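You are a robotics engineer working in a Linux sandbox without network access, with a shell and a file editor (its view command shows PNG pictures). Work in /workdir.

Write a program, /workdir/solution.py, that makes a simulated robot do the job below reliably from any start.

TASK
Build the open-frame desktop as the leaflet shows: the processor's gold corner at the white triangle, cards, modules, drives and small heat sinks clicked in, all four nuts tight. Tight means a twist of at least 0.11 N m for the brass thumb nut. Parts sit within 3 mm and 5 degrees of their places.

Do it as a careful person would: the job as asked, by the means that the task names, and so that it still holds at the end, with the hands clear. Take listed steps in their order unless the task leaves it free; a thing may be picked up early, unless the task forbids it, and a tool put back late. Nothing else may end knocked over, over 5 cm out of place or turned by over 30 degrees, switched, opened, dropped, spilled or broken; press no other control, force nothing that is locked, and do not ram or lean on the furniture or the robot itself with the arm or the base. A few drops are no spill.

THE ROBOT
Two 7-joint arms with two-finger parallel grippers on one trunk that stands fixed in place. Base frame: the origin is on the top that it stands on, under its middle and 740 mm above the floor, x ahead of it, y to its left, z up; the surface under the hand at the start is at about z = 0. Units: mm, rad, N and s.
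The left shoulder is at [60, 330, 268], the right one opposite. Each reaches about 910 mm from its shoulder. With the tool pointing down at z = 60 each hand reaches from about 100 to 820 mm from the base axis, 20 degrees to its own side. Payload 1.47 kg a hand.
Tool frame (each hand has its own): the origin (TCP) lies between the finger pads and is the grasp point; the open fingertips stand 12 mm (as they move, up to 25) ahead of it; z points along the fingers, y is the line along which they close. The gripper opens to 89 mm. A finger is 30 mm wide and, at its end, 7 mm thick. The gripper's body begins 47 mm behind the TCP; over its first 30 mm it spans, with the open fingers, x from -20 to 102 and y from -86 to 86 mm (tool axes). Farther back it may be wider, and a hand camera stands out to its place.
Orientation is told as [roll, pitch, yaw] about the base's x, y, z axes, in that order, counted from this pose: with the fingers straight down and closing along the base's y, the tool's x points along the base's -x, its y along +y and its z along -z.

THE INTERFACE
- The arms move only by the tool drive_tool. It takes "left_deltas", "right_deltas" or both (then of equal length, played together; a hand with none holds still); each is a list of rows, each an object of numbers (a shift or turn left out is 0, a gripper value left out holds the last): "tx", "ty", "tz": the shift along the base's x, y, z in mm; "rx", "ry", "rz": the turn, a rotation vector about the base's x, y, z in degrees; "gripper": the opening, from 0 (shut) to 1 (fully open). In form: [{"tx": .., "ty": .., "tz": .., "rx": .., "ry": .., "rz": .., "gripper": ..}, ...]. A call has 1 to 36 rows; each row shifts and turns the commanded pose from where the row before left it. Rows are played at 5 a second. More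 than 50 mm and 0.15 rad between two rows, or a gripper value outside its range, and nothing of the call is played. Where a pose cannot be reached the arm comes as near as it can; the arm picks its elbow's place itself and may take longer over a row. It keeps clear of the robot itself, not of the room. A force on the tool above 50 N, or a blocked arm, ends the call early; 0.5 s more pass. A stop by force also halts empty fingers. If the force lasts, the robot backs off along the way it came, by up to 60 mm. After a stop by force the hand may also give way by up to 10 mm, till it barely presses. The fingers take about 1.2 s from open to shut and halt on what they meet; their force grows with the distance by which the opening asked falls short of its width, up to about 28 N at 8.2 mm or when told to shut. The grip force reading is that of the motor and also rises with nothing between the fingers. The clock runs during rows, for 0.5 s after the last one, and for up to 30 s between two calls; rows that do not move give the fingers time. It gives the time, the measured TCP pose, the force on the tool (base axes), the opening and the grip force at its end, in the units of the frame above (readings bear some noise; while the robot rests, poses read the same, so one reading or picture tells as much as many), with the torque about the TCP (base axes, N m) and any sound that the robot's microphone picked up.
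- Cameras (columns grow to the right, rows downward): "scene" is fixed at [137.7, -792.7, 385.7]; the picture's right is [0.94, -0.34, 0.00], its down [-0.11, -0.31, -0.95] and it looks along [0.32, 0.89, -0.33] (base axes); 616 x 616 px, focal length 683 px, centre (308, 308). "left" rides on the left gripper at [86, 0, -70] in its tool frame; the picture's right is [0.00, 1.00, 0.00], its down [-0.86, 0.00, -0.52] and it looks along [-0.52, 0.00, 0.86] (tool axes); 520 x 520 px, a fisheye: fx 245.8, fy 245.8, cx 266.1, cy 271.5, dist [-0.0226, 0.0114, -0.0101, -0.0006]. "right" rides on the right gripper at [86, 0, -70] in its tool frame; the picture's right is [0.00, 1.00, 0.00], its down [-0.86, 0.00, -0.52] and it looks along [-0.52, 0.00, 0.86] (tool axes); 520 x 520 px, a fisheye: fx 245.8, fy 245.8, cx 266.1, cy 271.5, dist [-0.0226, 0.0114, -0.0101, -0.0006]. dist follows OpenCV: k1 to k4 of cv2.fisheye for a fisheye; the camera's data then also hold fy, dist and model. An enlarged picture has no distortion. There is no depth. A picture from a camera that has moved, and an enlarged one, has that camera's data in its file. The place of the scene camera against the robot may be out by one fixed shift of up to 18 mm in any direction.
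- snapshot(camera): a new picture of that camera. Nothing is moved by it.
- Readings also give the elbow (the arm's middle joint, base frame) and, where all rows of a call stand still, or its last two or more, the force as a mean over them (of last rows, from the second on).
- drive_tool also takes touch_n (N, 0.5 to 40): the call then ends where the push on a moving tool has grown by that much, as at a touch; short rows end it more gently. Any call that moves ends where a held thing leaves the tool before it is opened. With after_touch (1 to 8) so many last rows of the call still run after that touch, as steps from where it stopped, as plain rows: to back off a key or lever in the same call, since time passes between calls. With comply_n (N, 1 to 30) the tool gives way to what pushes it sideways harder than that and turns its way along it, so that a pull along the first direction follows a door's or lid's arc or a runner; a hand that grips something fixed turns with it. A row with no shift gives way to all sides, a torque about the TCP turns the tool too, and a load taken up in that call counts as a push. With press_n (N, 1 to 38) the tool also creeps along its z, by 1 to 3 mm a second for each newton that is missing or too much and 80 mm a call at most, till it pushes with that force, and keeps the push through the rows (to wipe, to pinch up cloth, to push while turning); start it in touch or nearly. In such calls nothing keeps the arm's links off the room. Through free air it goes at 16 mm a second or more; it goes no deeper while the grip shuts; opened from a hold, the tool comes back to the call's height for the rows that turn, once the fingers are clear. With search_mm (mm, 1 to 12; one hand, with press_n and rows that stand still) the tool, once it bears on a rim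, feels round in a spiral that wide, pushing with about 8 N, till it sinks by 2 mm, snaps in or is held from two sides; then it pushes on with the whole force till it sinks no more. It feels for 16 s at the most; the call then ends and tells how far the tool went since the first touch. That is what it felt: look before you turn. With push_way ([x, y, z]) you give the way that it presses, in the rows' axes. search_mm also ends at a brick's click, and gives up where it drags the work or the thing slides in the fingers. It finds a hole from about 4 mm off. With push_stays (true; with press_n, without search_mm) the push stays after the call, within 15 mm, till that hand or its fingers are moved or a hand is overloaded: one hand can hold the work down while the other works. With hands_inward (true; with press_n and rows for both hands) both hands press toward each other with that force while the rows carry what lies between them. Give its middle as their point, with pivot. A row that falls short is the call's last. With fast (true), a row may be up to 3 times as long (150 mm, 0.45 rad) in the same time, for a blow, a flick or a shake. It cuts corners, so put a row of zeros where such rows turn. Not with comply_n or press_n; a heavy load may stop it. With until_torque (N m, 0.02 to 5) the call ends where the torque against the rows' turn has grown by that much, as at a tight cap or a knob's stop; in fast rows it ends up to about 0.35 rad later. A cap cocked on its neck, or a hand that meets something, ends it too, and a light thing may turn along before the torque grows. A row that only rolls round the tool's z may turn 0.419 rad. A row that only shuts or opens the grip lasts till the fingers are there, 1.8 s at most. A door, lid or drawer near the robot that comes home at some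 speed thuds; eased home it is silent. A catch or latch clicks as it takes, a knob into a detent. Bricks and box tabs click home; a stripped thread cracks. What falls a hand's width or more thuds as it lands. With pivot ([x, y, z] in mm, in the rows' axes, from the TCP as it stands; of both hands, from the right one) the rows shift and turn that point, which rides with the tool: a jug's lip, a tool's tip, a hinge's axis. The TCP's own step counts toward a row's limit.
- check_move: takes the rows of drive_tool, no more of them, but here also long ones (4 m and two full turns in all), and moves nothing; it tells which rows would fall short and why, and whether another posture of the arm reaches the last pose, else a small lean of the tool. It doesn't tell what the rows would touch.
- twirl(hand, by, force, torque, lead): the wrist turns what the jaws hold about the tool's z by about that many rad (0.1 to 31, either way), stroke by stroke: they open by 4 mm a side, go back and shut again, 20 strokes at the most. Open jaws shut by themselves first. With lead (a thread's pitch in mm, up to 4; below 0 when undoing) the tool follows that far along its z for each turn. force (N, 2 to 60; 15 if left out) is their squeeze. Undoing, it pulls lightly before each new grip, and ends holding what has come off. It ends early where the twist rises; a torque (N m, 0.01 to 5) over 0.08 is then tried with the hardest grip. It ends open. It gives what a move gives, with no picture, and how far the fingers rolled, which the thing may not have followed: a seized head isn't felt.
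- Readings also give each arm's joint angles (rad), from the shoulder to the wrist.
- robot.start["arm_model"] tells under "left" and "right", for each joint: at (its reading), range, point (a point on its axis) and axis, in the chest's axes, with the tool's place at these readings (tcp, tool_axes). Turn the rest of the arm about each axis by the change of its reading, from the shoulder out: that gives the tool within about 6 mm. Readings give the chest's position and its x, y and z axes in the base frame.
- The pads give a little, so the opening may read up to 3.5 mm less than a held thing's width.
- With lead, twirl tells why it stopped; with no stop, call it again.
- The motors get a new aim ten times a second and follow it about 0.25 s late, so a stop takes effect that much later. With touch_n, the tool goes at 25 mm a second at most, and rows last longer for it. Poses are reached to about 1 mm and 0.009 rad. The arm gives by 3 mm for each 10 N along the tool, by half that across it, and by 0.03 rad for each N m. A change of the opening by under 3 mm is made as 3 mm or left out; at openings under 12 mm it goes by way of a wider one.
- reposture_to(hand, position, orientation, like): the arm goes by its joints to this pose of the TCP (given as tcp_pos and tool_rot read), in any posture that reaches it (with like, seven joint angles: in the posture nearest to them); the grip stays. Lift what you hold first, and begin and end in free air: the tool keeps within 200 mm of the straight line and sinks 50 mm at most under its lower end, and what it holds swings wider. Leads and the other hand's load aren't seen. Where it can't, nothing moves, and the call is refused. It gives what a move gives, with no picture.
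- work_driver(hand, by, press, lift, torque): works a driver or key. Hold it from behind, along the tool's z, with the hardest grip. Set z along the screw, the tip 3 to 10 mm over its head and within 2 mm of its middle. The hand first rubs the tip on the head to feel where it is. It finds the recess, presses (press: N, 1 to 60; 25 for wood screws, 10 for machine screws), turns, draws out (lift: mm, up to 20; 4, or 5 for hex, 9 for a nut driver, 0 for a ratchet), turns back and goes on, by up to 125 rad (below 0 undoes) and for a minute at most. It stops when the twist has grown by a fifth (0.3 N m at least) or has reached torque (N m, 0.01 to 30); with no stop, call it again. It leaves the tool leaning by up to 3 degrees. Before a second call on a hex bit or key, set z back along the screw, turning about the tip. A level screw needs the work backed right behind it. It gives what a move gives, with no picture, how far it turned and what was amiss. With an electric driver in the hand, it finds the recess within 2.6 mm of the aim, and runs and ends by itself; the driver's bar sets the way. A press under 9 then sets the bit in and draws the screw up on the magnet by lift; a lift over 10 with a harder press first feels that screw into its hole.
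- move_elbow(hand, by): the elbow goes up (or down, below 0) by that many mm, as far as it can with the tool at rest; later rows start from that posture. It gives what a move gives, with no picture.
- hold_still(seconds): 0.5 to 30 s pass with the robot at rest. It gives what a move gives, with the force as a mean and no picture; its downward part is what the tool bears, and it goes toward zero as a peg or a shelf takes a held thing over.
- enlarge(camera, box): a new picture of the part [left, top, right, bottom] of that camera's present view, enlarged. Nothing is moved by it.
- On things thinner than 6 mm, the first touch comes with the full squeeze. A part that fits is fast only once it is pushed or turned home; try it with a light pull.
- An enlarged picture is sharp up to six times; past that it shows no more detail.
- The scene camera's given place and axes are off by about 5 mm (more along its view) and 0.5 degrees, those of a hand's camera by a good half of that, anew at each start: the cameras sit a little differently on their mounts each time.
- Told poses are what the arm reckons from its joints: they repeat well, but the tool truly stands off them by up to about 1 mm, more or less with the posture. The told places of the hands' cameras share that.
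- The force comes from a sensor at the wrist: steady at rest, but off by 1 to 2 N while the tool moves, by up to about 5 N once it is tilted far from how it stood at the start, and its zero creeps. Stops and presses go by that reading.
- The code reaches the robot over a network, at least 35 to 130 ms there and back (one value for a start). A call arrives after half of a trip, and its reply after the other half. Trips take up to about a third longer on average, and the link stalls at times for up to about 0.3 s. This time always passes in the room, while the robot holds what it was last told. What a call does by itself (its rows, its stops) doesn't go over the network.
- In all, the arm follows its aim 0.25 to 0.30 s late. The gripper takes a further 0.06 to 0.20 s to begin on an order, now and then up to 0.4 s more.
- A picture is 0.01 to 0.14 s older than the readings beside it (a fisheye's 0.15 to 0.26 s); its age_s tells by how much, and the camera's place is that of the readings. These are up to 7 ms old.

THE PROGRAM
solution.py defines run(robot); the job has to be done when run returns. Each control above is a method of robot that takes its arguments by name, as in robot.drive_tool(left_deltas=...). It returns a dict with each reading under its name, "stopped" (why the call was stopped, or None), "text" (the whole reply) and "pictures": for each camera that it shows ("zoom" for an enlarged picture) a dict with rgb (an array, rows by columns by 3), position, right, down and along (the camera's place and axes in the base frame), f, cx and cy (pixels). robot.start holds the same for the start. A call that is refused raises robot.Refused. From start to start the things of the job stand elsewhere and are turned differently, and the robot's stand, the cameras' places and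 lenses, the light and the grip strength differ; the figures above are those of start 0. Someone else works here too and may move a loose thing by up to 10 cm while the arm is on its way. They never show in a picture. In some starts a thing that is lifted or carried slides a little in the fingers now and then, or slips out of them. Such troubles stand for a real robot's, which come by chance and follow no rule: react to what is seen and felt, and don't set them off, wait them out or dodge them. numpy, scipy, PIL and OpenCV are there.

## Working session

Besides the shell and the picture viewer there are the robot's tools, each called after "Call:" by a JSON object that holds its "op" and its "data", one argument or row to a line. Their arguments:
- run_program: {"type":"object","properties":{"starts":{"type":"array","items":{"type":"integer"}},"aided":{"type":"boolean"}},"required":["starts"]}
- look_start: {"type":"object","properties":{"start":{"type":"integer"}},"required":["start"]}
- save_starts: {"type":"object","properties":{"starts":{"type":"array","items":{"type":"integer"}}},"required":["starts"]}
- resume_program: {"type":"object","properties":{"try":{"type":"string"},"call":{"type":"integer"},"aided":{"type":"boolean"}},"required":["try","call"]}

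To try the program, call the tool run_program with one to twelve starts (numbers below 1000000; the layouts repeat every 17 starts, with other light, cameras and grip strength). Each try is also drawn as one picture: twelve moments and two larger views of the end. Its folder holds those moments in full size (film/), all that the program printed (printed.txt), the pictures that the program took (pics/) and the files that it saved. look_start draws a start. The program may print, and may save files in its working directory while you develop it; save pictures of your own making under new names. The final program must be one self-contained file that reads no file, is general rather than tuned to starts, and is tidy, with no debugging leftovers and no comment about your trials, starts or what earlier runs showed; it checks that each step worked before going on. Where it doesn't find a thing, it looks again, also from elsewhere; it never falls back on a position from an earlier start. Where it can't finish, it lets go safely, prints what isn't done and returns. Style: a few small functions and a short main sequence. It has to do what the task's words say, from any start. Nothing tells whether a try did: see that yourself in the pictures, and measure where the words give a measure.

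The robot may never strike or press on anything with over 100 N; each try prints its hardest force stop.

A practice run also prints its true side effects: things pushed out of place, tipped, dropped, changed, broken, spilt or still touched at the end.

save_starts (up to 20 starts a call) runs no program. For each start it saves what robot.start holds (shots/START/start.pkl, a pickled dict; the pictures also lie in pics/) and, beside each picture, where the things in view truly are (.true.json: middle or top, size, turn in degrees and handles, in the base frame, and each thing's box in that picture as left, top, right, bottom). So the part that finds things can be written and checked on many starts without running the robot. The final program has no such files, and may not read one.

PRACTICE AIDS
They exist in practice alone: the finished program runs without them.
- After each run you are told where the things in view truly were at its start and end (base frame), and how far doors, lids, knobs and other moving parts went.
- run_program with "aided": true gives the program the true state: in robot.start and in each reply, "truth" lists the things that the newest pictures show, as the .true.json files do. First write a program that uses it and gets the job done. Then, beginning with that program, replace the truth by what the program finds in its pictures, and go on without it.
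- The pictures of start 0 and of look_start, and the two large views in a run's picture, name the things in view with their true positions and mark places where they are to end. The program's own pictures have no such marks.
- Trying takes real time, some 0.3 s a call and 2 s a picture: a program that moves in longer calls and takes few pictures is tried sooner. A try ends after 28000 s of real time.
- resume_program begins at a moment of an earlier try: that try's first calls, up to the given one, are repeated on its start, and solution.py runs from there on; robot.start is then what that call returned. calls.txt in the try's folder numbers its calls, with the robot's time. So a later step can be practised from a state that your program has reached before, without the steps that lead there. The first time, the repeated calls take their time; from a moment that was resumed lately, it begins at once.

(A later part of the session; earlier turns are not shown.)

```bash
cd /workdir; n=$(grep -n "follow frame \[5.6" runs/029_start91/dev.txt | cut -d: -f1); head -$n runs/029_start91/dev.txt | tail -62 | grep -v "hold_\|STATE" | cut -c1-150 | sed 's/{hand: [a-z]*}//; s/, /,/g' | head -44; echo; sed -n '1455,1535p' runs/029_start85/dev.txt | grep -v "hold_\|STATE\|truth" | cut -c1-150 | sed 's/{hand: [a-z]*}//; s/, /,/g' | grep -v "gripper: 0.[1-9]" | head -60; grep -n "def clearance" -A28 src/a_geometry.py
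```

```text
  890 t2168 repos r   -> [273.6,275.8,107.7] F [-0.2,-0.9,-1.1] g 3.1 
  fit check_frame #892 q0.53 d [-0.59,-0.84,0.66] [-0.1,-0.3,0.0] f820 err 
  893 t2171 drive r 7x{tx: -0.72,ty: -0.75,tz: -31.98,rx: -0.08,ry: -0.27} {touch_n: 4} -> [273.2,275.5,76.1] F [0.0,-1.0,-0.7] g 3.1 
  fit check_frame #895 q0.47 d [-0.28,-0.1,0.1] [0.0,0.0,0.0] f681 err 
  896 t2174 drive r 3x{tx: -0.3,ty: -0.11,tz: -4.95,ry: -0.02} {touch_n: 4} -> [272.8,275.2,70.9] F [-0.2,-1.0,-0.7] g 3.1 
HEIGHT feel [0.0,0.0,8.9]
  897 t2176 drive r 8x{tz: -16.9} {touch_n: 4} -> [274.9,275.8,63.5] F [1.6,1.0,-1.0] g 3.1 {'stopped': ' the force on the tool changed by as much
HEIGHT feel [-0.7,2.2,1.5]
HEIGHT feel [-0.7,2.2,1.5]
  898 t2177 drive r 1x{tz: -2.0} {} -> [274.9,275.8,63.5] F [1.9,-0.5,2.4] g 3.1 
  899 t2178 drive r 1x{tx: 0.03,ty: -0.15,tz: -2.85} {} -> [274.9,276.2,63.4] F [1.1,-2.2,6.4] g 3.1 
  900 t2178 drive r 1x{tx: -0.05,ty: -0.6,tz: -3.85} {} -> [274.9,276.1,61.9] F [1.5,-1.7,8.0] g 3.1 {'heard': 'snap'}
  901 t2179 drive r 2x{tx: 0.02,ty: 1.05,tz: 7.1,rx: 0.35,ry: -0.11} {} -> [274.6,275.9,61.9] F [2.8,1.0,-0.4] g 3.1 
HEIGHT set_ [-1.1,2.2,-0.1]
  902 t2181 drive r 1x{gripper: 0.12} {} -> [272.7,275.8,62.0] F [-0.6,-0.8,-0.8] g 10.8 
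  903 t2182 drive r 4x{tx: -2.97,ty: -0.9,tz: 65.09,rx: -0.11,ry: -0.17,rz: 0.17} {} -> [269.7,274.7,127.3] F [-0.1,-1.3,-0.7] g 10.8 
RESULT True
===== 14 network card
  904 t2188 repos r   -> [489.3,-26.4,443.7] F [-0.3,-0.9,-0.7] g 10.8 
  905 t2191 repos r   -> [332.4,-329.1,622.0] F [-0.3,-0.8,-1.0] g 10.8 
  906 t2193 repos l   -> [336.7,459.7,163.9] F [-0.8,-0.2,1.6] g 14.9 
  909 t2197 repos l   -> [445.3,473.5,148.8] F [-0.3,-0.3,1.5] g 14.9 
search network card r22 q0.50 at [357.8,559.5,10.2] up [0.99,0.03,-0.11] err  (7.9s)
choose network card left [(22.5,[33.0,72.0,31.0],[-0.87,0.0,0.5],3.1),(10.6,[4.0,12.0,43.0],[0.0,0.0,-1.0],7.4)] (0.5s)
  912 t2208 drive l 1x{gripper: 0.34} {} -> [445.2,473.7,148.6] F [-0.2,-0.2,1.4] g 30.7 
  913 t2212 repos l   -> [390.3,525.7,98.3] F [-1.1,-0.4,1.5] g 30.7 
  fit take #915 q0.51 d [0.54,-0.73,-0.14] [-0.1,0.2,0.0] f420 err 
  916 t2215 drive l 2x{tx: 2.56,ty: 7.36,tz: -18.48,rx: -0.09,ry: 0.18,rz: 0.04} {} -> [393.6,533.9,80.2] F [-1.0,-0.4,1.5] g 30.7 
  917 t2218 drive l 12x{tx: 3.87,ty: 17.83,tz: -41.14} {touch_n: 5} -> [397.0,551.8,39.6] F [-1.1,-0.2,1.6] g 30.7 
  918 t2219 drive l 1x{gripper: 0.0} {} -> [397.1,551.7,39.6] F [-0.8,-0.1,1.5] g 22.1 
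  919 t2221 drive l 5x{tx: -0.2,ty: 0.3,tz: 22.73,rx: 0.17,ry: -0.07,rz: 0.05} {touch_n: np.float64(5.393461934411353)} -> [397.0,551.7,61.6] F
  920 t2222 drive l 3x{tz: 38.0} {} -> [396.7,551.7,100.3] F [-1.2,-0.3,0.8] g 22.1 
  fit check_hold #922 q0.47 d [0.0,-0.04,0.75] [0.1,0.3,0.1] f284 err 
choose network card left [(23.1,[34.0,72.0,31.0],[-0.86,0.0,0.5],0.0),(10.6,[4.0,12.0,43.0],[0.0,0.0,-1.0],4.4)] (0.2s)
  923 t2227 repos l   -> [436.6,537.0,139.0] F [-1.1,0.0,0.8] g 22.1 
  924 t2232 repos l   -> [280.2,128.9,204.5] F [-0.1,0.8,-0.3] g 22.8 
  fit check_hold #926 q0.08 d [0.06,-0.03,3.0] [0.2,0.0,-0.4] f285 err 
  927 t2236 drive r 1x{gripper: 0.21} {} -> [332.3,-329.2,622.0] F [-0.6,-0.8,-0.8] g 18.7 
  928 t2238 repos r   -> [454.7,-174.4,460.6] F [-0.6,-0.9,-0.4] g 18.7 
  929 t2240 repos r   -> [225.6,18.9,257.5] F [0.0,-0.1,0.2] g 18.7 
  930 t2241 repos r   -> [283.9,26.2,211.2] F [-0.2,-0.4,0.0] g 18.7 
  fit take #932 q0.22 d [-2.35,1.6,0.32] [2.2,5.9,-3.4] f445 err 
  933 t2244 drive r 2x{tx: 4.22,ty: 15.36,tz: -13.13,rx: 2.07,ry: 6.01,rz: -3.22} {} -> [287.4,41.9,197.7] F [-0.6,-0.1,0.0] g 18.7 
  934 t2247 drive r 12x{tx: 14.87,ty: 32.82,tz: -26.95} {touch_n: 5} -> [301.7,74.0,171.6] F [-0.3,-0.5,-0.3] g 18.7 

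  2071 t4049 repos r   -> [428.4,-457.8,95.9] F [-0.7,0.3,-0.7] g 25.9 
  fit take #2073 q0.22 d [4.0,-0.52,-4.57] [2.7,0.6,-6.0] f1478 err 
  2074 t4051 drive r 2x{tx: 4.05,ty: -5.25,tz: -24.51,rx: 2.65,ry: 0.59,rz: -6.0} {} -> [432.5,-463.0,70.9] F [-1.0,0.6,-0.4] g 25.9 
  2075 t4054 drive r 12x{tx: -2.49,ty: 0.22,tz: -44.93} {touch_n: 5} -> [430.8,-463.8,26.7] F [-0.9,0.3,-0.4] g 25.9 
  2076 t4056 drive r 1x{gripper: 0.0} {} -> [429.9,-463.4,26.8] F [-0.5,0.3,-0.4] g 14.0 
  2077 t4057 drive r 5x{tx: -0.22,ty: -0.54,tz: 22.05,ry: 0.03,rz: 0.05} {touch_n: 14.5} -> [430.6,-463.9,48.7] F [-1.3,0.1,-0.9] g 14.0 
  2078 t4059 drive r 3x{tz: 38.0} {} -> [430.6,-463.7,87.3] F [-1.0,-0.2,-1.1] g 14.0 
  fit check_hold #2080 q0.20 d [0.24,-0.53,0.93] [0.0,0.1,-0.2] f1131 err 
choose thumb nut right [(15.0,[-14.0,-23.0,0.0],[0.48,0.84,0.26],0.0),(17.6,[10.0,17.0,28.0],[0.0,0.0,-1.0],5.8)] (1.1s)
  2081 t4063 repos r   -> [431.1,-462.8,136.2] F [-0.8,-0.1,-0.6] g 14.0 
  2082 t4066 repos r   -> [409.6,34.1,358.3] F [-1.1,1.1,0.0] g 14.0 
  2083 t4068 repos r   -> [409.5,34.8,167.6] F [-0.6,1.2,-0.1] g 14.0 
  fit check_hold #2085 q0.11 d [0.15,-0.03,0.56] [0.0,-0.1,-0.1] f1143 err 
  2087 t4075 repos l   -> [416.1,137.2,181.6] F [1.0,1.5,2.8] g 25.5 
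  fit take #2089 q0.09 d [0.18,-0.23,-0.32] [0.5,0.3,0.5] f1480 err 
take TROUBLE the thumb nut is no longer where it was
SAY thumb nut: the thumb nut is no longer where it was
  fit check_hold #2091 q0.16 d [0.24,-0.18,0.35] [0.0,0.3,0.1] f1145 err 
choose thumb nut right [(15.0,[-15.0,-24.0,1.0],[0.49,0.84,0.25],0.0),(17.6,[8.0,14.0,30.0],[0.0,0.0,-1.0],5.9)] (1.2s)
  2092 t4083 repos l   -> [332.1,331.0,623.1] F [0.8,0.9,1.9] g 25.5 
  2093 t4085 repos r   -> [410.1,33.8,276.5] F [-1.3,1.1,-0.1] g 14.0 
2094 reposture_to REFUSED it found no way there; nothing moved
  2095 t4087 repos r   -> [477.1,-84.8,166.9] F [-1.3,1.1,-0.6] g 14.0 
2096 reposture_to REFUSED it found no way there; nothing moved
  2097 t4088 repos r   -> [464.0,-127.3,124.3] F [-1.1,0.6,0.0] g 14.0 
  2098 t4089 repos r   -> [433.5,-140.6,101.4] F [-0.7,0.4,0.0] g 14.0 
  2099 t4092 repos r   -> [392.0,-62.4,275.2] F [-0.6,1.0,-0.1] g 14.0 
  2100 t4094 repos r   -> [391.5,-61.9,165.6] F [0.0,0.9,0.0] g 14.0 
  fit check_hold #2102 q0.16 d [0.1,0.14,-1.55] [-0.1,-0.2,-0.1] f1146 err 
  2104 t4100 repos l   -> [382.0,12.9,234.5] F [0.5,0.5,2.0] g 25.5 
  fit take #2106 q0.07 d [-0.21,-0.3,0.15] [0.5,0.2,-0.1] f1485 err 
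take TROUBLE the thumb nut is no longer where it was
SAY thumb nut: the thumb nut is no longer where it was
  2107 t4105 repos l   -> [332.2,329.9,622.5] F [1.1,1.0,1.7] g 25.5 
  2108 t4111 repos r   -> [318.6,-213.2,64.6] F [-1.3,0.1,-0.5] g 14.3 
  2109 t4114 drive r 17x{tz: -40.0} {touch_n: 4} -> [318.4,-213.0,33.1] F [-1.2,0.1,0.2] g 14.0 {'stopped': ' the force on the tool changed by as 
  2111 t4117 drive r 4x{tx: -0.04,ty: 0.12,tz: 65.0} {} -> [318.2,-213.2,97.7] F [-0.6,0.5,-0.5] g 42.0 
  2112 t4121 repos r   -> [331.4,-329.2,622.7] F [-1.4,1.2,-0.2] g 42.0 
  2113 t4124 repos l   -> [169.5,435.6,312.0] F [0.6,0.9,1.6] g 25.5 
  2114 t4126 drive l 1x{gripper: 1.0} {} -> [169.9,435.5,312.0] F [0.4,0.7,1.4] g 88.9 
  2117 t4129 repos l   -> [335.0,407.8,309.3] F [0.3,1.0,1.1] g 88.9 
  2120 t4132 repos l   -> [532.7,414.2,310.5] F [0.5,1.1,0.7] g 88.9 
  2123 t4135 repos l   -> [143.5,145.4,291.0] F [0.8,0.8,1.0] g 88.9 
  2126 t4139 repos l   -> [344.7,204.6,309.2] F [0.4,0.8,1.0] g 88.9 
  2129 t4142 repos l   -> [553.8,197.7,304.0] F [0.3,0.8,1.1] g 88.9 
  2132 t4146 repos l   -> [129.7,16.6,311.5] F [0.6,0.8,1.2] g 88.9 
  2135 t4149 repos l   -> [348.0,5.9,309.5] F [0.6,0.7,1.2] g 88.9 
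  2138 t4152 repos l   -> [505.2,11.6,311.8] F [0.6,0.7,1.4] g 88.9 
  2141 t4157 repos l   -> [332.0,330.4,622.0] F [0.8,0.7,1.7] g 88.9 
  2142 t4159 repos r   -> [134.8,-156.4,315.4] F [-0.9,0.5,-0.6] g 42.0 
  2143 t4161 drive r 1x{gripper: 1.0} {} -> [135.1,-156.5,315.6] F [-0.8,0.5,-0.7] g 88.9 
  2146 t4164 repos r   -> [365.2,-175.8,309.9] F [-0.5,0.5,-0.2] g 88.9 
  2149 t4167 repos r   -> [547.2,-190.0,308.1] F [-0.8,0.2,-1.2] g 88.9 
  2152 t4170 repos r   -> [184.7,-386.8,307.0] F [-0.7,0.3,-0.6] g 88.9 
  2155 t4173 repos r   -> [298.5,-387.1,310.6] F [-1.1,0.5,-0.1] g 88.9 
  2158 t4176 repos r   -> [500.7,-395.2,309.3] F [-0.8,0.6,-0.4] g 88.9 
follow frame [0.1,0.2,0.1,0.0,0.0,0.0]
follow parts rack [-0.1,-0.8,0.0,0.0,0.0,0.1]
follow card rack [0.1,0.1,0.1,0.0,0.0,0.0]
search thumb nut r600 q0.37 at [163.2,-108.6,8.4] up [-0.83,-0.56,0.0] err  (13.3s)
132:    def clearance(self, other, limit=30.0):
133-        """The least gap to the other boxes, up to limit, for each set in the stack; below 0 they overlap."""
134-        stack = np.broadcast_shapes(self.poses.shape[:-3], other.poses.shape[:-3])
135-        count = int(np.prod(stack))
136-        a, b, a_extent, b_extent = (np.broadcast_to(v, stack + v.shape[-n:]).reshape((count,) + v.shape[-n:]) for v, n in
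137-                                    ((self.poses, 3), (other.poses, 3), (self.extent() + limit, 2), (other.extent(), 2)))
138-        (a_low, a_high), (b_low, b_high) = ((p[..., :3, 3] - e, p[..., :3, 3] + e) for p, e in ((a, a_extent), (b, b_extent)))
139-        gaps = np.full(count, float(limit))
140-        for first in range(0, count if len(self.half) else 0, 200):
141-            some = slice(first, first + 200)
142-            s, j = np.nonzero(((b_low[some] < a_high[some].max(1)[:, None]) & (b_high[some] > a_low[some].min(1)[:, None])).all(2))
143-            s += first
144-            pairs, i = np.nonzero(((b_low[s, j, None] < a_high[s]) & (b_high[s, j, None] > a_low[s])).all(2))
145-            s, j = s[pairs], j[pairs]
146-            np.minimum.at(gaps, s, box_gap(a[s, i], self.half[i], b[s, j], other.half[j]) - self.radius[i] - other.radius[j])
147-        return gaps.reshape(stack)
148-
149-
150-def box_gap(a, a_half, b, b_half):
151-    """The widest gap between paired boxes along their separating axes."""
152-    b_axes = np.swapaxes(b[:, :3, :3], 1, 2) @ a[:, :3, :3]
153-    offset = np.einsum("ni,nij->nj", b[:, :3, 3] - a[:, :3, 3], a[:, :3, :3])
154-    a_axes = np.broadcast_to(np.eye(3), b_axes.shape)
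155-    near_b = offset
156-    for _ in range(2):
157-        near_a = np.clip(near_b, -a_half, a_half)
158-        along_b = np.clip(np.einsum("nij,nj->ni", b_axes, near_a - offset), -b_half, b_half)
159-        near_b = offset + np.einsum("ni,nij->nj", along_b, b_axes)
160-    crossed = np.cross(a_axes[:, :, None], b_axes[:, None]).reshape(-1, 9, 3)
```

```bash
cd /workdir; ls runs | head -8 | tr '\n' ' '; for r in $(ls -d runs/00[0-3]* | head -4) runs/028* runs/027*; do echo $r $(ls $r/film | tr '\n' ' ') "|" $(wc -l < $r/calls.txt) $(awk '{print $2}' $r/calls.txt | head -14 | tr '\n' ' '); done 2>/dev/null | cut -c1-330 | head -8; cat build.py
```

```text
002_start1 003_start0 004_start0 005_start0 006_start0 007_start0 008_start1 009_start0 runs/002_start1 |
runs/003_start0 00_0s.png 01_0s.png 02_0s.png 03_0s.png 04_0s.png 05_0s.png 06_1s.png 07_1s.png 08_1s.png 09_1s.png 10_1s.png 11_1s.png | 4 0.1 0.2 0.3 0.5
runs/028_start2 00_0s.png 01_27s.png 02_47s.png 03_72s.png 04_91s.png 05_120s.png 06_146s.png 07_184s.png 08_220s.png 09_279s.png 10_327s.png 11_389s.png | 133 3.9 7.3 10.0 12.7 14.3 15.9 19.8 23.6 27.3 29.5 31.7 33.4 35.1 36.9
runs/027_start2 00_0s.png 01_18s.png 02_36s.png 03_53s.png 04_70s.png 05_90s.png 06_118s.png 07_141s.png 08_167s.png 09_198s.png 10_235s.png 11_266s.png | 132 3.7 6.4 8.8 10.7 12.4 14.9 16.2 18.3 19.2 21.8 23.9 25.8 27.4 29.1
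import glob,sys,re
def text(f):
    s=open(f).read()
    s=re.sub(r'^#[<>].*\n','',s,flags=re.M)
    return re.sub(r'\bP\((-?[\d.]+)\)',lambda m:'%g'%(round(float(m.group(1)),1)+0),s).strip('\n')
core='\n\n\n'.join(text(f) for f in sorted(glob.glob('/workdir/src/[a-z]_*.py')))+'\n'
open('/workdir/core.py','w').write(core)
if len(sys.argv)>1:
    open('/workdir/solution.py','w').write(core+''.join('\n\n'+open(f).read() for f in sys.argv[1:] if f!='final'))
```

```bash
cd /workdir && wc -l src/* && cat src/d_arm.py src/e_robot.py
```

```text
   163 src/a_geometry.py
   107 src/b_shapes.py
   459 src/c_vision.py
   120 src/d_arm.py
   193 src/e_robot.py
   103 src/f_models.py
   248 src/g_parts.py
    71 src/h_bench.py
   207 src/i_find.py
   107 src/j_plan.py
   365 src/k_work.py
    34 src/l_main.py
  2177 total
# ---------------------------------------------------------------- the arms

OPEN = 89.0
TOOL_DOWN = pose(turn=np.pi * Y)
# The right arm's links when it stands straight up, from its foot: the joint that carries each, and its box.
LINKS = [(0, (0, 0, 0, 0, -50, 270, 70)), (0, (0, 0, 0, 0, -10, 0, 76)), (1, (-15, 15, -15, 85, 253, 283, 46)),
         (2, (-20, 20, 85, 95, 243, 392, 36)), (2, (-10, 10, -10, 85, 355, 390, 40)), (3, (0, 0, 0, 10, 400, 520, 44)),
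         (3, (25, 70, -85, 45, 540, 578, 32)), (4, (-40, 45, -85, -80, 575, 665, 32)),
         (4, (-37, -13, -80, 12, 645, 665, 32)), (4, (-25, -25, 0, 0, 660, 770, 44)),
         (5, (-43, -7, -65, -50, 815, 922, 24)), (6, (-110, -13, -35, 33, 892, 915, 30)),
         (6, (-101, -101, 0, 0, 895, 985, 41)), (6, (-70, -70, 0, 0, 930, 940, 40))]
PALM = [(-5, 5, -33, 33, -100, -67, 20), (-7, 7, -22, 22, -125, -110, 30), (-58, -28, -18, 18, -131, -84),
        (0, 0, -20, 20, -165, -160, 38), (74, 102, -13, 13, -100, -62), (35, 80, -4, 4, -130, -90)]
TRUNK = [(0, 0, 0, 0, 0, 80, 48), (-110, 35, -15, 15, 110, 135, 15), (-70, -70, 0, 0, 100, 700, 42)]


def fingertip(gap):
    """How far the fingertips stand ahead of the TCP."""
    return np.sqrt(55 ** 2 - (gap / 2 - 9) ** 2) - 30


def finger_rows(gap):
    y, tip = gap / 2, fingertip(gap)
    rows = [(-15, 15, y, y + 7, tip - 40, tip), (-9, 9, y + 7, y + 14, tip - 45, tip - 11),
            (-15, 15, min(y + 3, 14), y + 18, -60, tip - 54), (-15, 15, y + 3, y + 18, tip - 54, tip - 40),
            (-10, 10, y + 14, y + 33, tip - 72, tip - 50), (-8, 8, y + 25, y + 52 - gap / 9, -95, tip - 62)]
    return [(x0, x1, side * y0, side * y1, z0, z1) for x0, x1, y0, y1, z0, z1 in rows for side in (1, -1)]


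def hand_boxes(gap, slack=0.0):
    """The room that the hand takes up as each finger opens by slack."""
    ends = np.array([finger_rows(gap), finger_rows(min(gap + 2 * slack, OPEN))]).reshape(2, -1, 3, 2)
    return Boxes.of(list(np.stack([ends.min((0, 3)), ends.max((0, 3))], -1).reshape(-1, 6)) + PALM)


def between_fingers(gap):
    return Boxes.of([(-15, 15, -gap / 2 - 1, gap / 2 + 1, fingertip(gap) - 40, fingertip(gap))])


@lru_cache(maxsize=8)
def hand_shape(gap):
    """The parts of the hand that its own camera sees."""
    return Shape([box("dark", *row) for row in finger_rows(gap)[:10] + [(-28, 28, -55, 55, -130, -45)]])


def downward(position, yaw):
    return pose(position, np.multiply.outer(yaw, Z)) @ TOOL_DOWN


class Kinematics:
    """One arm's joints and links, for stacks of joint angles."""

    def __init__(self, start, side):
        model = start["arm_model"][side]
        chest = pose_of_axes(start["chest position"], *start["chest axes"])
        self.limits = np.array(model["range"]).T
        self.points, self.axes = placed(chest, np.array(model["point"])), turned(chest, unit(np.array(model["axis"])))
        self.zero, self.tcp = np.array(model["at"]), chest @ pose_of_axes(model["tcp"], *model["tool_axes"])
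        self.foot = self.points[0] * [1, 1, 0]
        self.rolling = np.eye(7)[6] * (self.axes[6] @ self.tcp[:3, 2]).round()  # the joints' change as the tool rolls
        self.carriers = [joint for joint, _ in LINKS]
        self.links = Boxes.of(row for _, row in LINKS)
        self.links.poses[:, 1, 3] *= self.axes[0, 2].round()
        self.links = self.links.at(pose(self.foot))
        self.links.poses = inv(self.frames(np.zeros(7))[self.carriers]) @ self.links.poses

    def frames(self, joints):
        """How the foot and each of the seven links have moved."""
        moves = pose(turn=(joints - self.zero)[..., None] * self.axes)
        moves[..., :3, 3] = self.points - np.einsum("...nij,nj->...ni", moves[..., :3, :3], self.points)
        frames = [np.broadcast_to(np.eye(4), moves.shape[:-3] + (4, 4))]
        for joint in range(7):
            frames.append(frames[-1] @ moves[..., joint, :, :])
        return np.stack(frames, -3)

    def tool(self, joints):
        return self.frames(joints)[..., 7, :, :] @ self.tcp

    def link_boxes(self, joints):
        return Boxes(self.frames(joints)[..., self.carriers, :, :] @ self.links.poses, self.links.half, self.links.radius)

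    def outreach(self, joints):
        """How far the wrist stands out ahead of the shoulder. Where that is little, the robot picks postures of its own."""
        frames = self.frames(joints)
        ahead = np.cross(turned(frames[..., 3, :, :], self.axes[3]), Z)
        return ((placed(frames[..., 5, :, :], self.points[5]) - self.foot) * ahead).sum(-1)

    def solve(self, tools, joints, swivel=None, rounds=25):
        """Joint angles for the tool poses, from a first guess, and whether they reach them."""
        joints = np.array(np.broadcast_to(joints, tools.shape[:-2] + (7,)))
        weights = np.r_[np.full(3, 1 / 300), 1, 1, 1]
        for turn in range(rounds + 1):
            frames = self.frames(joints)
            tool = frames[..., 7, :, :] @ self.tcp
            error = step_between(tool, tools) * weights
            if turn == rounds:
                break
            axes = np.einsum("...nij,nj->...ni", frames[..., :7, :3, :3], self.axes)
            points = np.einsum("...nij,nj->...ni", frames[..., :7, :3, :3], self.points) + frames[..., :7, :3, 3]
            rates = np.concatenate([np.cross(axes, tool[..., None, :3, 3] - points), axes], -1) * weights
            inverse = rates @ inv(np.swapaxes(rates, -1, -2) @ rates + 2e-4 * np.eye(6))
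            wish = np.zeros_like(joints)
            if swivel is not None and turn < rounds - 4:
                wish[..., 2] = 0.7 * (swivel - joints[..., 2])
            step = wish + (inverse @ (error[..., None] - np.swapaxes(rates, -1, -2) @ wish[..., None]))[..., 0]
            joints = joints + step / np.maximum(1, np.abs(step[..., :6]).max(-1, keepdims=True) / 0.5)
            joints[..., :6] = np.clip(joints[..., :6], self.limits[0, :6] + 0.06, self.limits[1, :6] - 0.06)
        if swivel is not None:
            joints[..., 6] = (joints[..., 6] + np.pi) % (2 * np.pi) - np.pi
        inside = (np.abs(joints[..., 6]) < self.limits[1, 6] - 0.1) & (joints[..., 3] > 0.4)
        return joints, inside & (np.abs(error).max(-1) < 1e-3)

    def guess(self, tools, swivel, twist):
        """A first guess of the joint angles, with the elbow up."""
        wrist = backed(tools, 240)[..., :3, 3] - self.foot
        bearing = np.arctan2(wrist[..., 1], wrist[..., 0]) * self.axes[0, 2]
        joints = np.tile([0, 0, swivel, 1.9, twist, 1.2, 0], bearing.shape + (1,))
        joints[..., 0] = bearing - swivel
        joints[..., 6] = turn_of(inv(self.tool(joints)) @ tools)[..., 2] * self.rolling[6]
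        return joints
POSTURES = [(0, 0), (0.6, 0), (-0.6, 0), (0, 1.5), (0, -1.5), (1.1, 0), (-1.1, 0)]  # elbow swivel, wrist twist
PARKED = np.array([0, -0.6, 0, 1.5, 0, 1.8, 0])
NO_BOXES = Boxes.of([])


def strain(joints):
    """How awkward postures are."""
    return (np.abs(joints[..., 2]) + np.abs(joints[..., 4]) + np.abs(joints[..., 6]) / 2) / 4 + 0.15 / np.abs(joints[..., 5])


class Arm(Kinematics):
    """One arm: its readings, its hand camera and its moves."""

    def __init__(self, robot, side):
        super().__init__(robot.start, side)
        self.robot, self.side = robot, side
        self.other, self.held, self.held_gap, self.clicks = None, None, 0.0, 0
        self.read(robot.start)
        self.aim = self.place
        self.mount = np.eye(4)  # the camera's true pose in its told one
        self.tint = tint_of(robot.start["pictures"][side]["rgb"][:345])
        self.first_view = self.view_of(robot.start["pictures"][side])

    def read(self, reply):
        self.joints, self.gap = np.array(reply[self.side + "_joint angles"]), reply[self.side + "_finger_gap"]
        turn = Rotation.from_euler("xyz", reply[self.side + "_tool_rot"]).as_rotvec()
        self.place = pose(reply[self.side + "_tcp_pos"], turn) @ TOOL_DOWN
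        self.force = np.array(reply[self.side + "_contact_force"])

    def call(self, control, **arguments):
        try:
            reply = getattr(self.robot, control)(**arguments)
        except self.robot.Refused as refusal:
            raise Refusal(f"{control} was refused: {refusal}") from None
        self.read(reply)
        self.other.read(reply)
        self.clicks += "snap" in reply.get("heard", "")
        if reply["stopped"] or control == "twirl" or "press_n" in arguments:
            self.aim = self.place
        for arm in (self, self.other):
            if arm.held and arm.gap < arm.held_gap / 2:
                raise Slip(f"the {arm.lose().name} slipped out of the fingers")
        return reply

    def lose(self):
        """Takes note that the held part now lies somewhere below the hand."""
        part, self.held = self.held, None
        part.put(raised(part.place, -part.outline()[:, 2].min()))
        part.strayed = True
        return part

    def hand(self):
        """The hand and what it holds, in the tool's axes."""
        return hand_boxes(self.gap) + (self.held.body.at(self.held.local) if self.held else NO_BOXES)

    def boxes(self, joints):
        return self.link_boxes(joints) + hand_boxes(self.gap).at(self.tool(joints))

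    def room_for(self, joints, hand, scene, at_work=False):
        """The clearance of the arm and of a hand on it from the arm itself and from the scene, which a hand at work may touch."""
        links, hand = self.link_boxes(joints), hand.at(self.tool(joints))
        return np.minimum.reduce([links[2:].clearance(scene) - 8, hand.clearance(NO_BOXES if at_work else scene),
                                  (hand + links[10:]).clearance(links[:5]), hand.clearance(links[5:10]) - 8,
                                  self.outreach(joints) - 55])

    def postures(self, stops, hand, scene, margin):
        """For each of many ways, a posture at its first stop from which the tool gets to the others; and whether there is one."""
        joints, found = np.zeros((len(stops[0]), 7)), np.zeros(len(stops[0]), bool)
        for swivel, twist in POSTURES:
            left = np.flatnonzero(~found)
            for k, tools in enumerate(stops):
                if len(left) and k == 0:
                    bent, reached = self.solve(tools[left], self.guess(tools[left], swivel, twist), swivel)
                    joints[left] = bent
                elif len(left):
                    bent, reached = self.solve(tools[left], joints[left], rounds=8)
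                if len(left):
                    left = left[reached][self.room_for(bent[reached], hand, scene, k > 0) >= (0 if k else margin)]
            found[left] = True
        return joints, found

    def route(self, goal, scene):
        """Postures by way of which the arm gets to the goal without touching anything."""
        hand, ends = self.hand(), np.array([self.joints, goal])
        margin = min(20, self.room_for(ends, hand, scene).min() - 1.5)

        def free(a, b):
            steps = np.linspace(a, b, 2 + int(np.abs(b - a).max() / 0.04))
            return self.room_for(steps, hand, scene).min() >= margin

        def detours(end, spread):
            tool = self.tool(end)
            shifts = np.array([0 * Z, 50 * Z, 110 * Z, 190 * Z, -spread * tool[:3, 2]] * 3)
            shifts[5:] += RNG.normal(0, spread, (10, 3))
            vias, reached = self.solve(pose(shifts) @ tool, end, rounds=10)
            return [end] + [via for via in vias[1:][reached[1:]] if free(end, via)]

        if free(*ends):
            return [goal]
        for spread in (40, 80, 120, 160):
            pairs = itertools.product(detours(ends[0], spread), detours(ends[1], spread))
            for a, b in sorted(pairs, key=lambda vias: np.abs(np.diff([ends[0], *vias, goal], axis=0)).sum())[1:50]:
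                if free(a, b):
                    return [via for via in (a, b) if np.abs(via - ends).max(1).min() > 1e-6] + [goal]
        raise Trouble(f"there is no free way for the {self.side} arm")

    def travel(self, goal, scene):
        if np.abs(goal - self.joints).max() > 0.04:
            for joints in self.route(goal, scene):
                self.swing(joints)

    def swing(self, goal, splits=3):
        """Goes straight by the joints: in stages, where the tool would stray far or the robot refuses the whole way."""
        tools = self.tool(np.linspace(self.joints, goal, 13))
        path, chord = tools[:, :3, 3], np.linspace(*tools[[0, -1], :3, 3], 13)
        reply = None
        if not splits or np.linalg.norm(path - chord, axis=1).max() < 120 and path[:, 2].min() > chord[:, 2].min() - 35:
            turn = Rotation.from_matrix((tools[-1] @ inv(TOOL_DOWN))[:3, :3]).as_euler("xyz")
            with contextlib.suppress(Refusal) if splits else contextlib.nullcontext():
                reply = self.call("reposture_to", hand=self.side, position=path[-1].tolist(), orientation=turn.tolist(), like=goal.tolist())
        if reply is None:
            self.swing((self.joints + goal) / 2, splits - 1)
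            self.swing(goal, splits - 1)
        elif reply["stopped"]:
            raise Trouble(reply["stopped"])
        else:
            self.aim = tools[-1]

    def drive(self, rows, **options):
        return self.call("drive_tool", **{self.side + "_deltas": rows}, **options)

    def slide(self, goal, speed=150, **options):
        """Takes the tool along a straight line. Tells whether it got there."""
        step = step_between(self.aim, goal)
        count = int(np.clip(np.ceil(max(np.linalg.norm(step[:3]) * 5 / speed, np.linalg.norm(step[3:]) / 0.12)), 1, 36))
        row = dict(zip(("tx", "ty", "tz", "rx", "ry", "rz"), (np.r_[step[:3], step[3:] / DEG] / count).tolist()))
        self.aim = goal
        return not self.drive([row] * count, **options)["stopped"]

    def lower(self, depth, speed=12):
        """Lowers the hand till it touches something. Tells whether it did."""
        return not self.slide(raised(self.aim, -depth), speed, touch_n=4)

    def press(self, force):
        """Pushes straight down in small steps, till something clicks, gives way or bears the force; then eases off."""
        clicks, start, idle = self.clicks, self.place, self.force
        for _ in range(18):
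            push, drift = self.force - idle, step_between(start, self.place)[:3]
            if self.clicks > clicks or push[2] > force - 1.5 or drift[2] < -3:
                break
            step = np.r_[np.clip(0.1 * push[:2] - 0.7 * drift[:2], -1, 1), -min(2 + push[2] / 4, 4, 0.4 * (force - push[2]))]
            self.slide(pose(step) @ self.aim)
        self.slide(self.place, speed=30)

    def feel_round(self, radius):
        self.drive([{"tz": 0}] * 5, press_n=10, push_way=[0, 0, -1], search_mm=radius)

    def rock(self, point, turn):
        """Pushes down while the tool turns about a point: to one side, to the other and back."""
        rows = [dict(zip(("rx", "ry", "rz"), (way * turn / DEG / 4).tolist())) for way in np.repeat((0, 1, -1, -1, 1), 4)]
        self.drive(rows, press_n=12, push_way=[0, 0, -1], pivot=(point - self.place[:3, 3]).tolist())

    def open_to(self, gap):
        self.drive([{"gripper": float(np.clip(gap / OPEN, 0, 1))}])

    def view_of(self, picture, points=None):
        return View(picture, self.mount, self.tint, [(hand_shape(round(self.gap)), self.place)], (self, self.joints, points))

    def look_at(self, points, widest=170):
        """An enlarged picture that holds the points."""
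        self.call("hold_still", seconds=0.5)
        pixels = pixels_of(self.first_view.lens, placed(inv(self.place @ CAMERA_IN_TOOL @ self.mount), points)).clip(60, 460)
        middle, half = (pixels.max(0) + pixels.min(0)) / 2, np.clip(np.ptp(pixels, axis=0).max() / 2, 42, widest)
        box = np.r_[middle - half, middle + half].clip(20, 500)
        return self.view_of(self.robot.enlarge(camera=self.side, box=box.tolist())["pictures"]["zoom"], points)

    def viewpoint(self, target, distance, scene, unlike=(), heading=None):
        """A posture from which the camera sees the target from above, if possible from a new side."""
        count = 160
        lean, bearing = 40 * DEG * RNG.random(count), 2 * np.pi * RNG.random(count)
        sights = pose(turn=lean[:, None] * np.c_[np.cos(bearing), np.sin(bearing), np.zeros(count)])
        yaw = 2 * np.pi * RNG.random(count) if heading is None else heading + RNG.normal(0, 0.2, count)
        cameras = pose(target) @ sights @ backed(downward(np.zeros(3), yaw), distance) @ pose(turn=np.pi / 2 * Z)
        tools = cameras @ pose(turn=-16 * DEG * X) @ inv(CAMERA_IN_TOOL)
        joints, found = self.postures([tools], self.hand(), scene, 20)
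        ray = Boxes.of([(0, 0, 0, 0, 60, distance - 130, 12)]).at(cameras)
        found &= np.minimum(ray.clearance(scene), ray.clearance(self.link_boxes(joints)) - 15) > 0
        cost = 2 * lean + 0.3 * np.abs(joints - self.joints).max(1) + np.abs(joints[:, 2]) / 2
        for view in unlike:
            cost += 4 * np.maximum(0, 0.55 - np.arccos(unit(target - view.camera[:3, 3]) @ cameras[:, :3, 2].T * 0.9999))
        if not found.any():
            raise Trouble(f"the {self.side} camera has no view of {np.round(target)}")
        return joints[np.argmin(np.where(found, cost, np.inf))]
```

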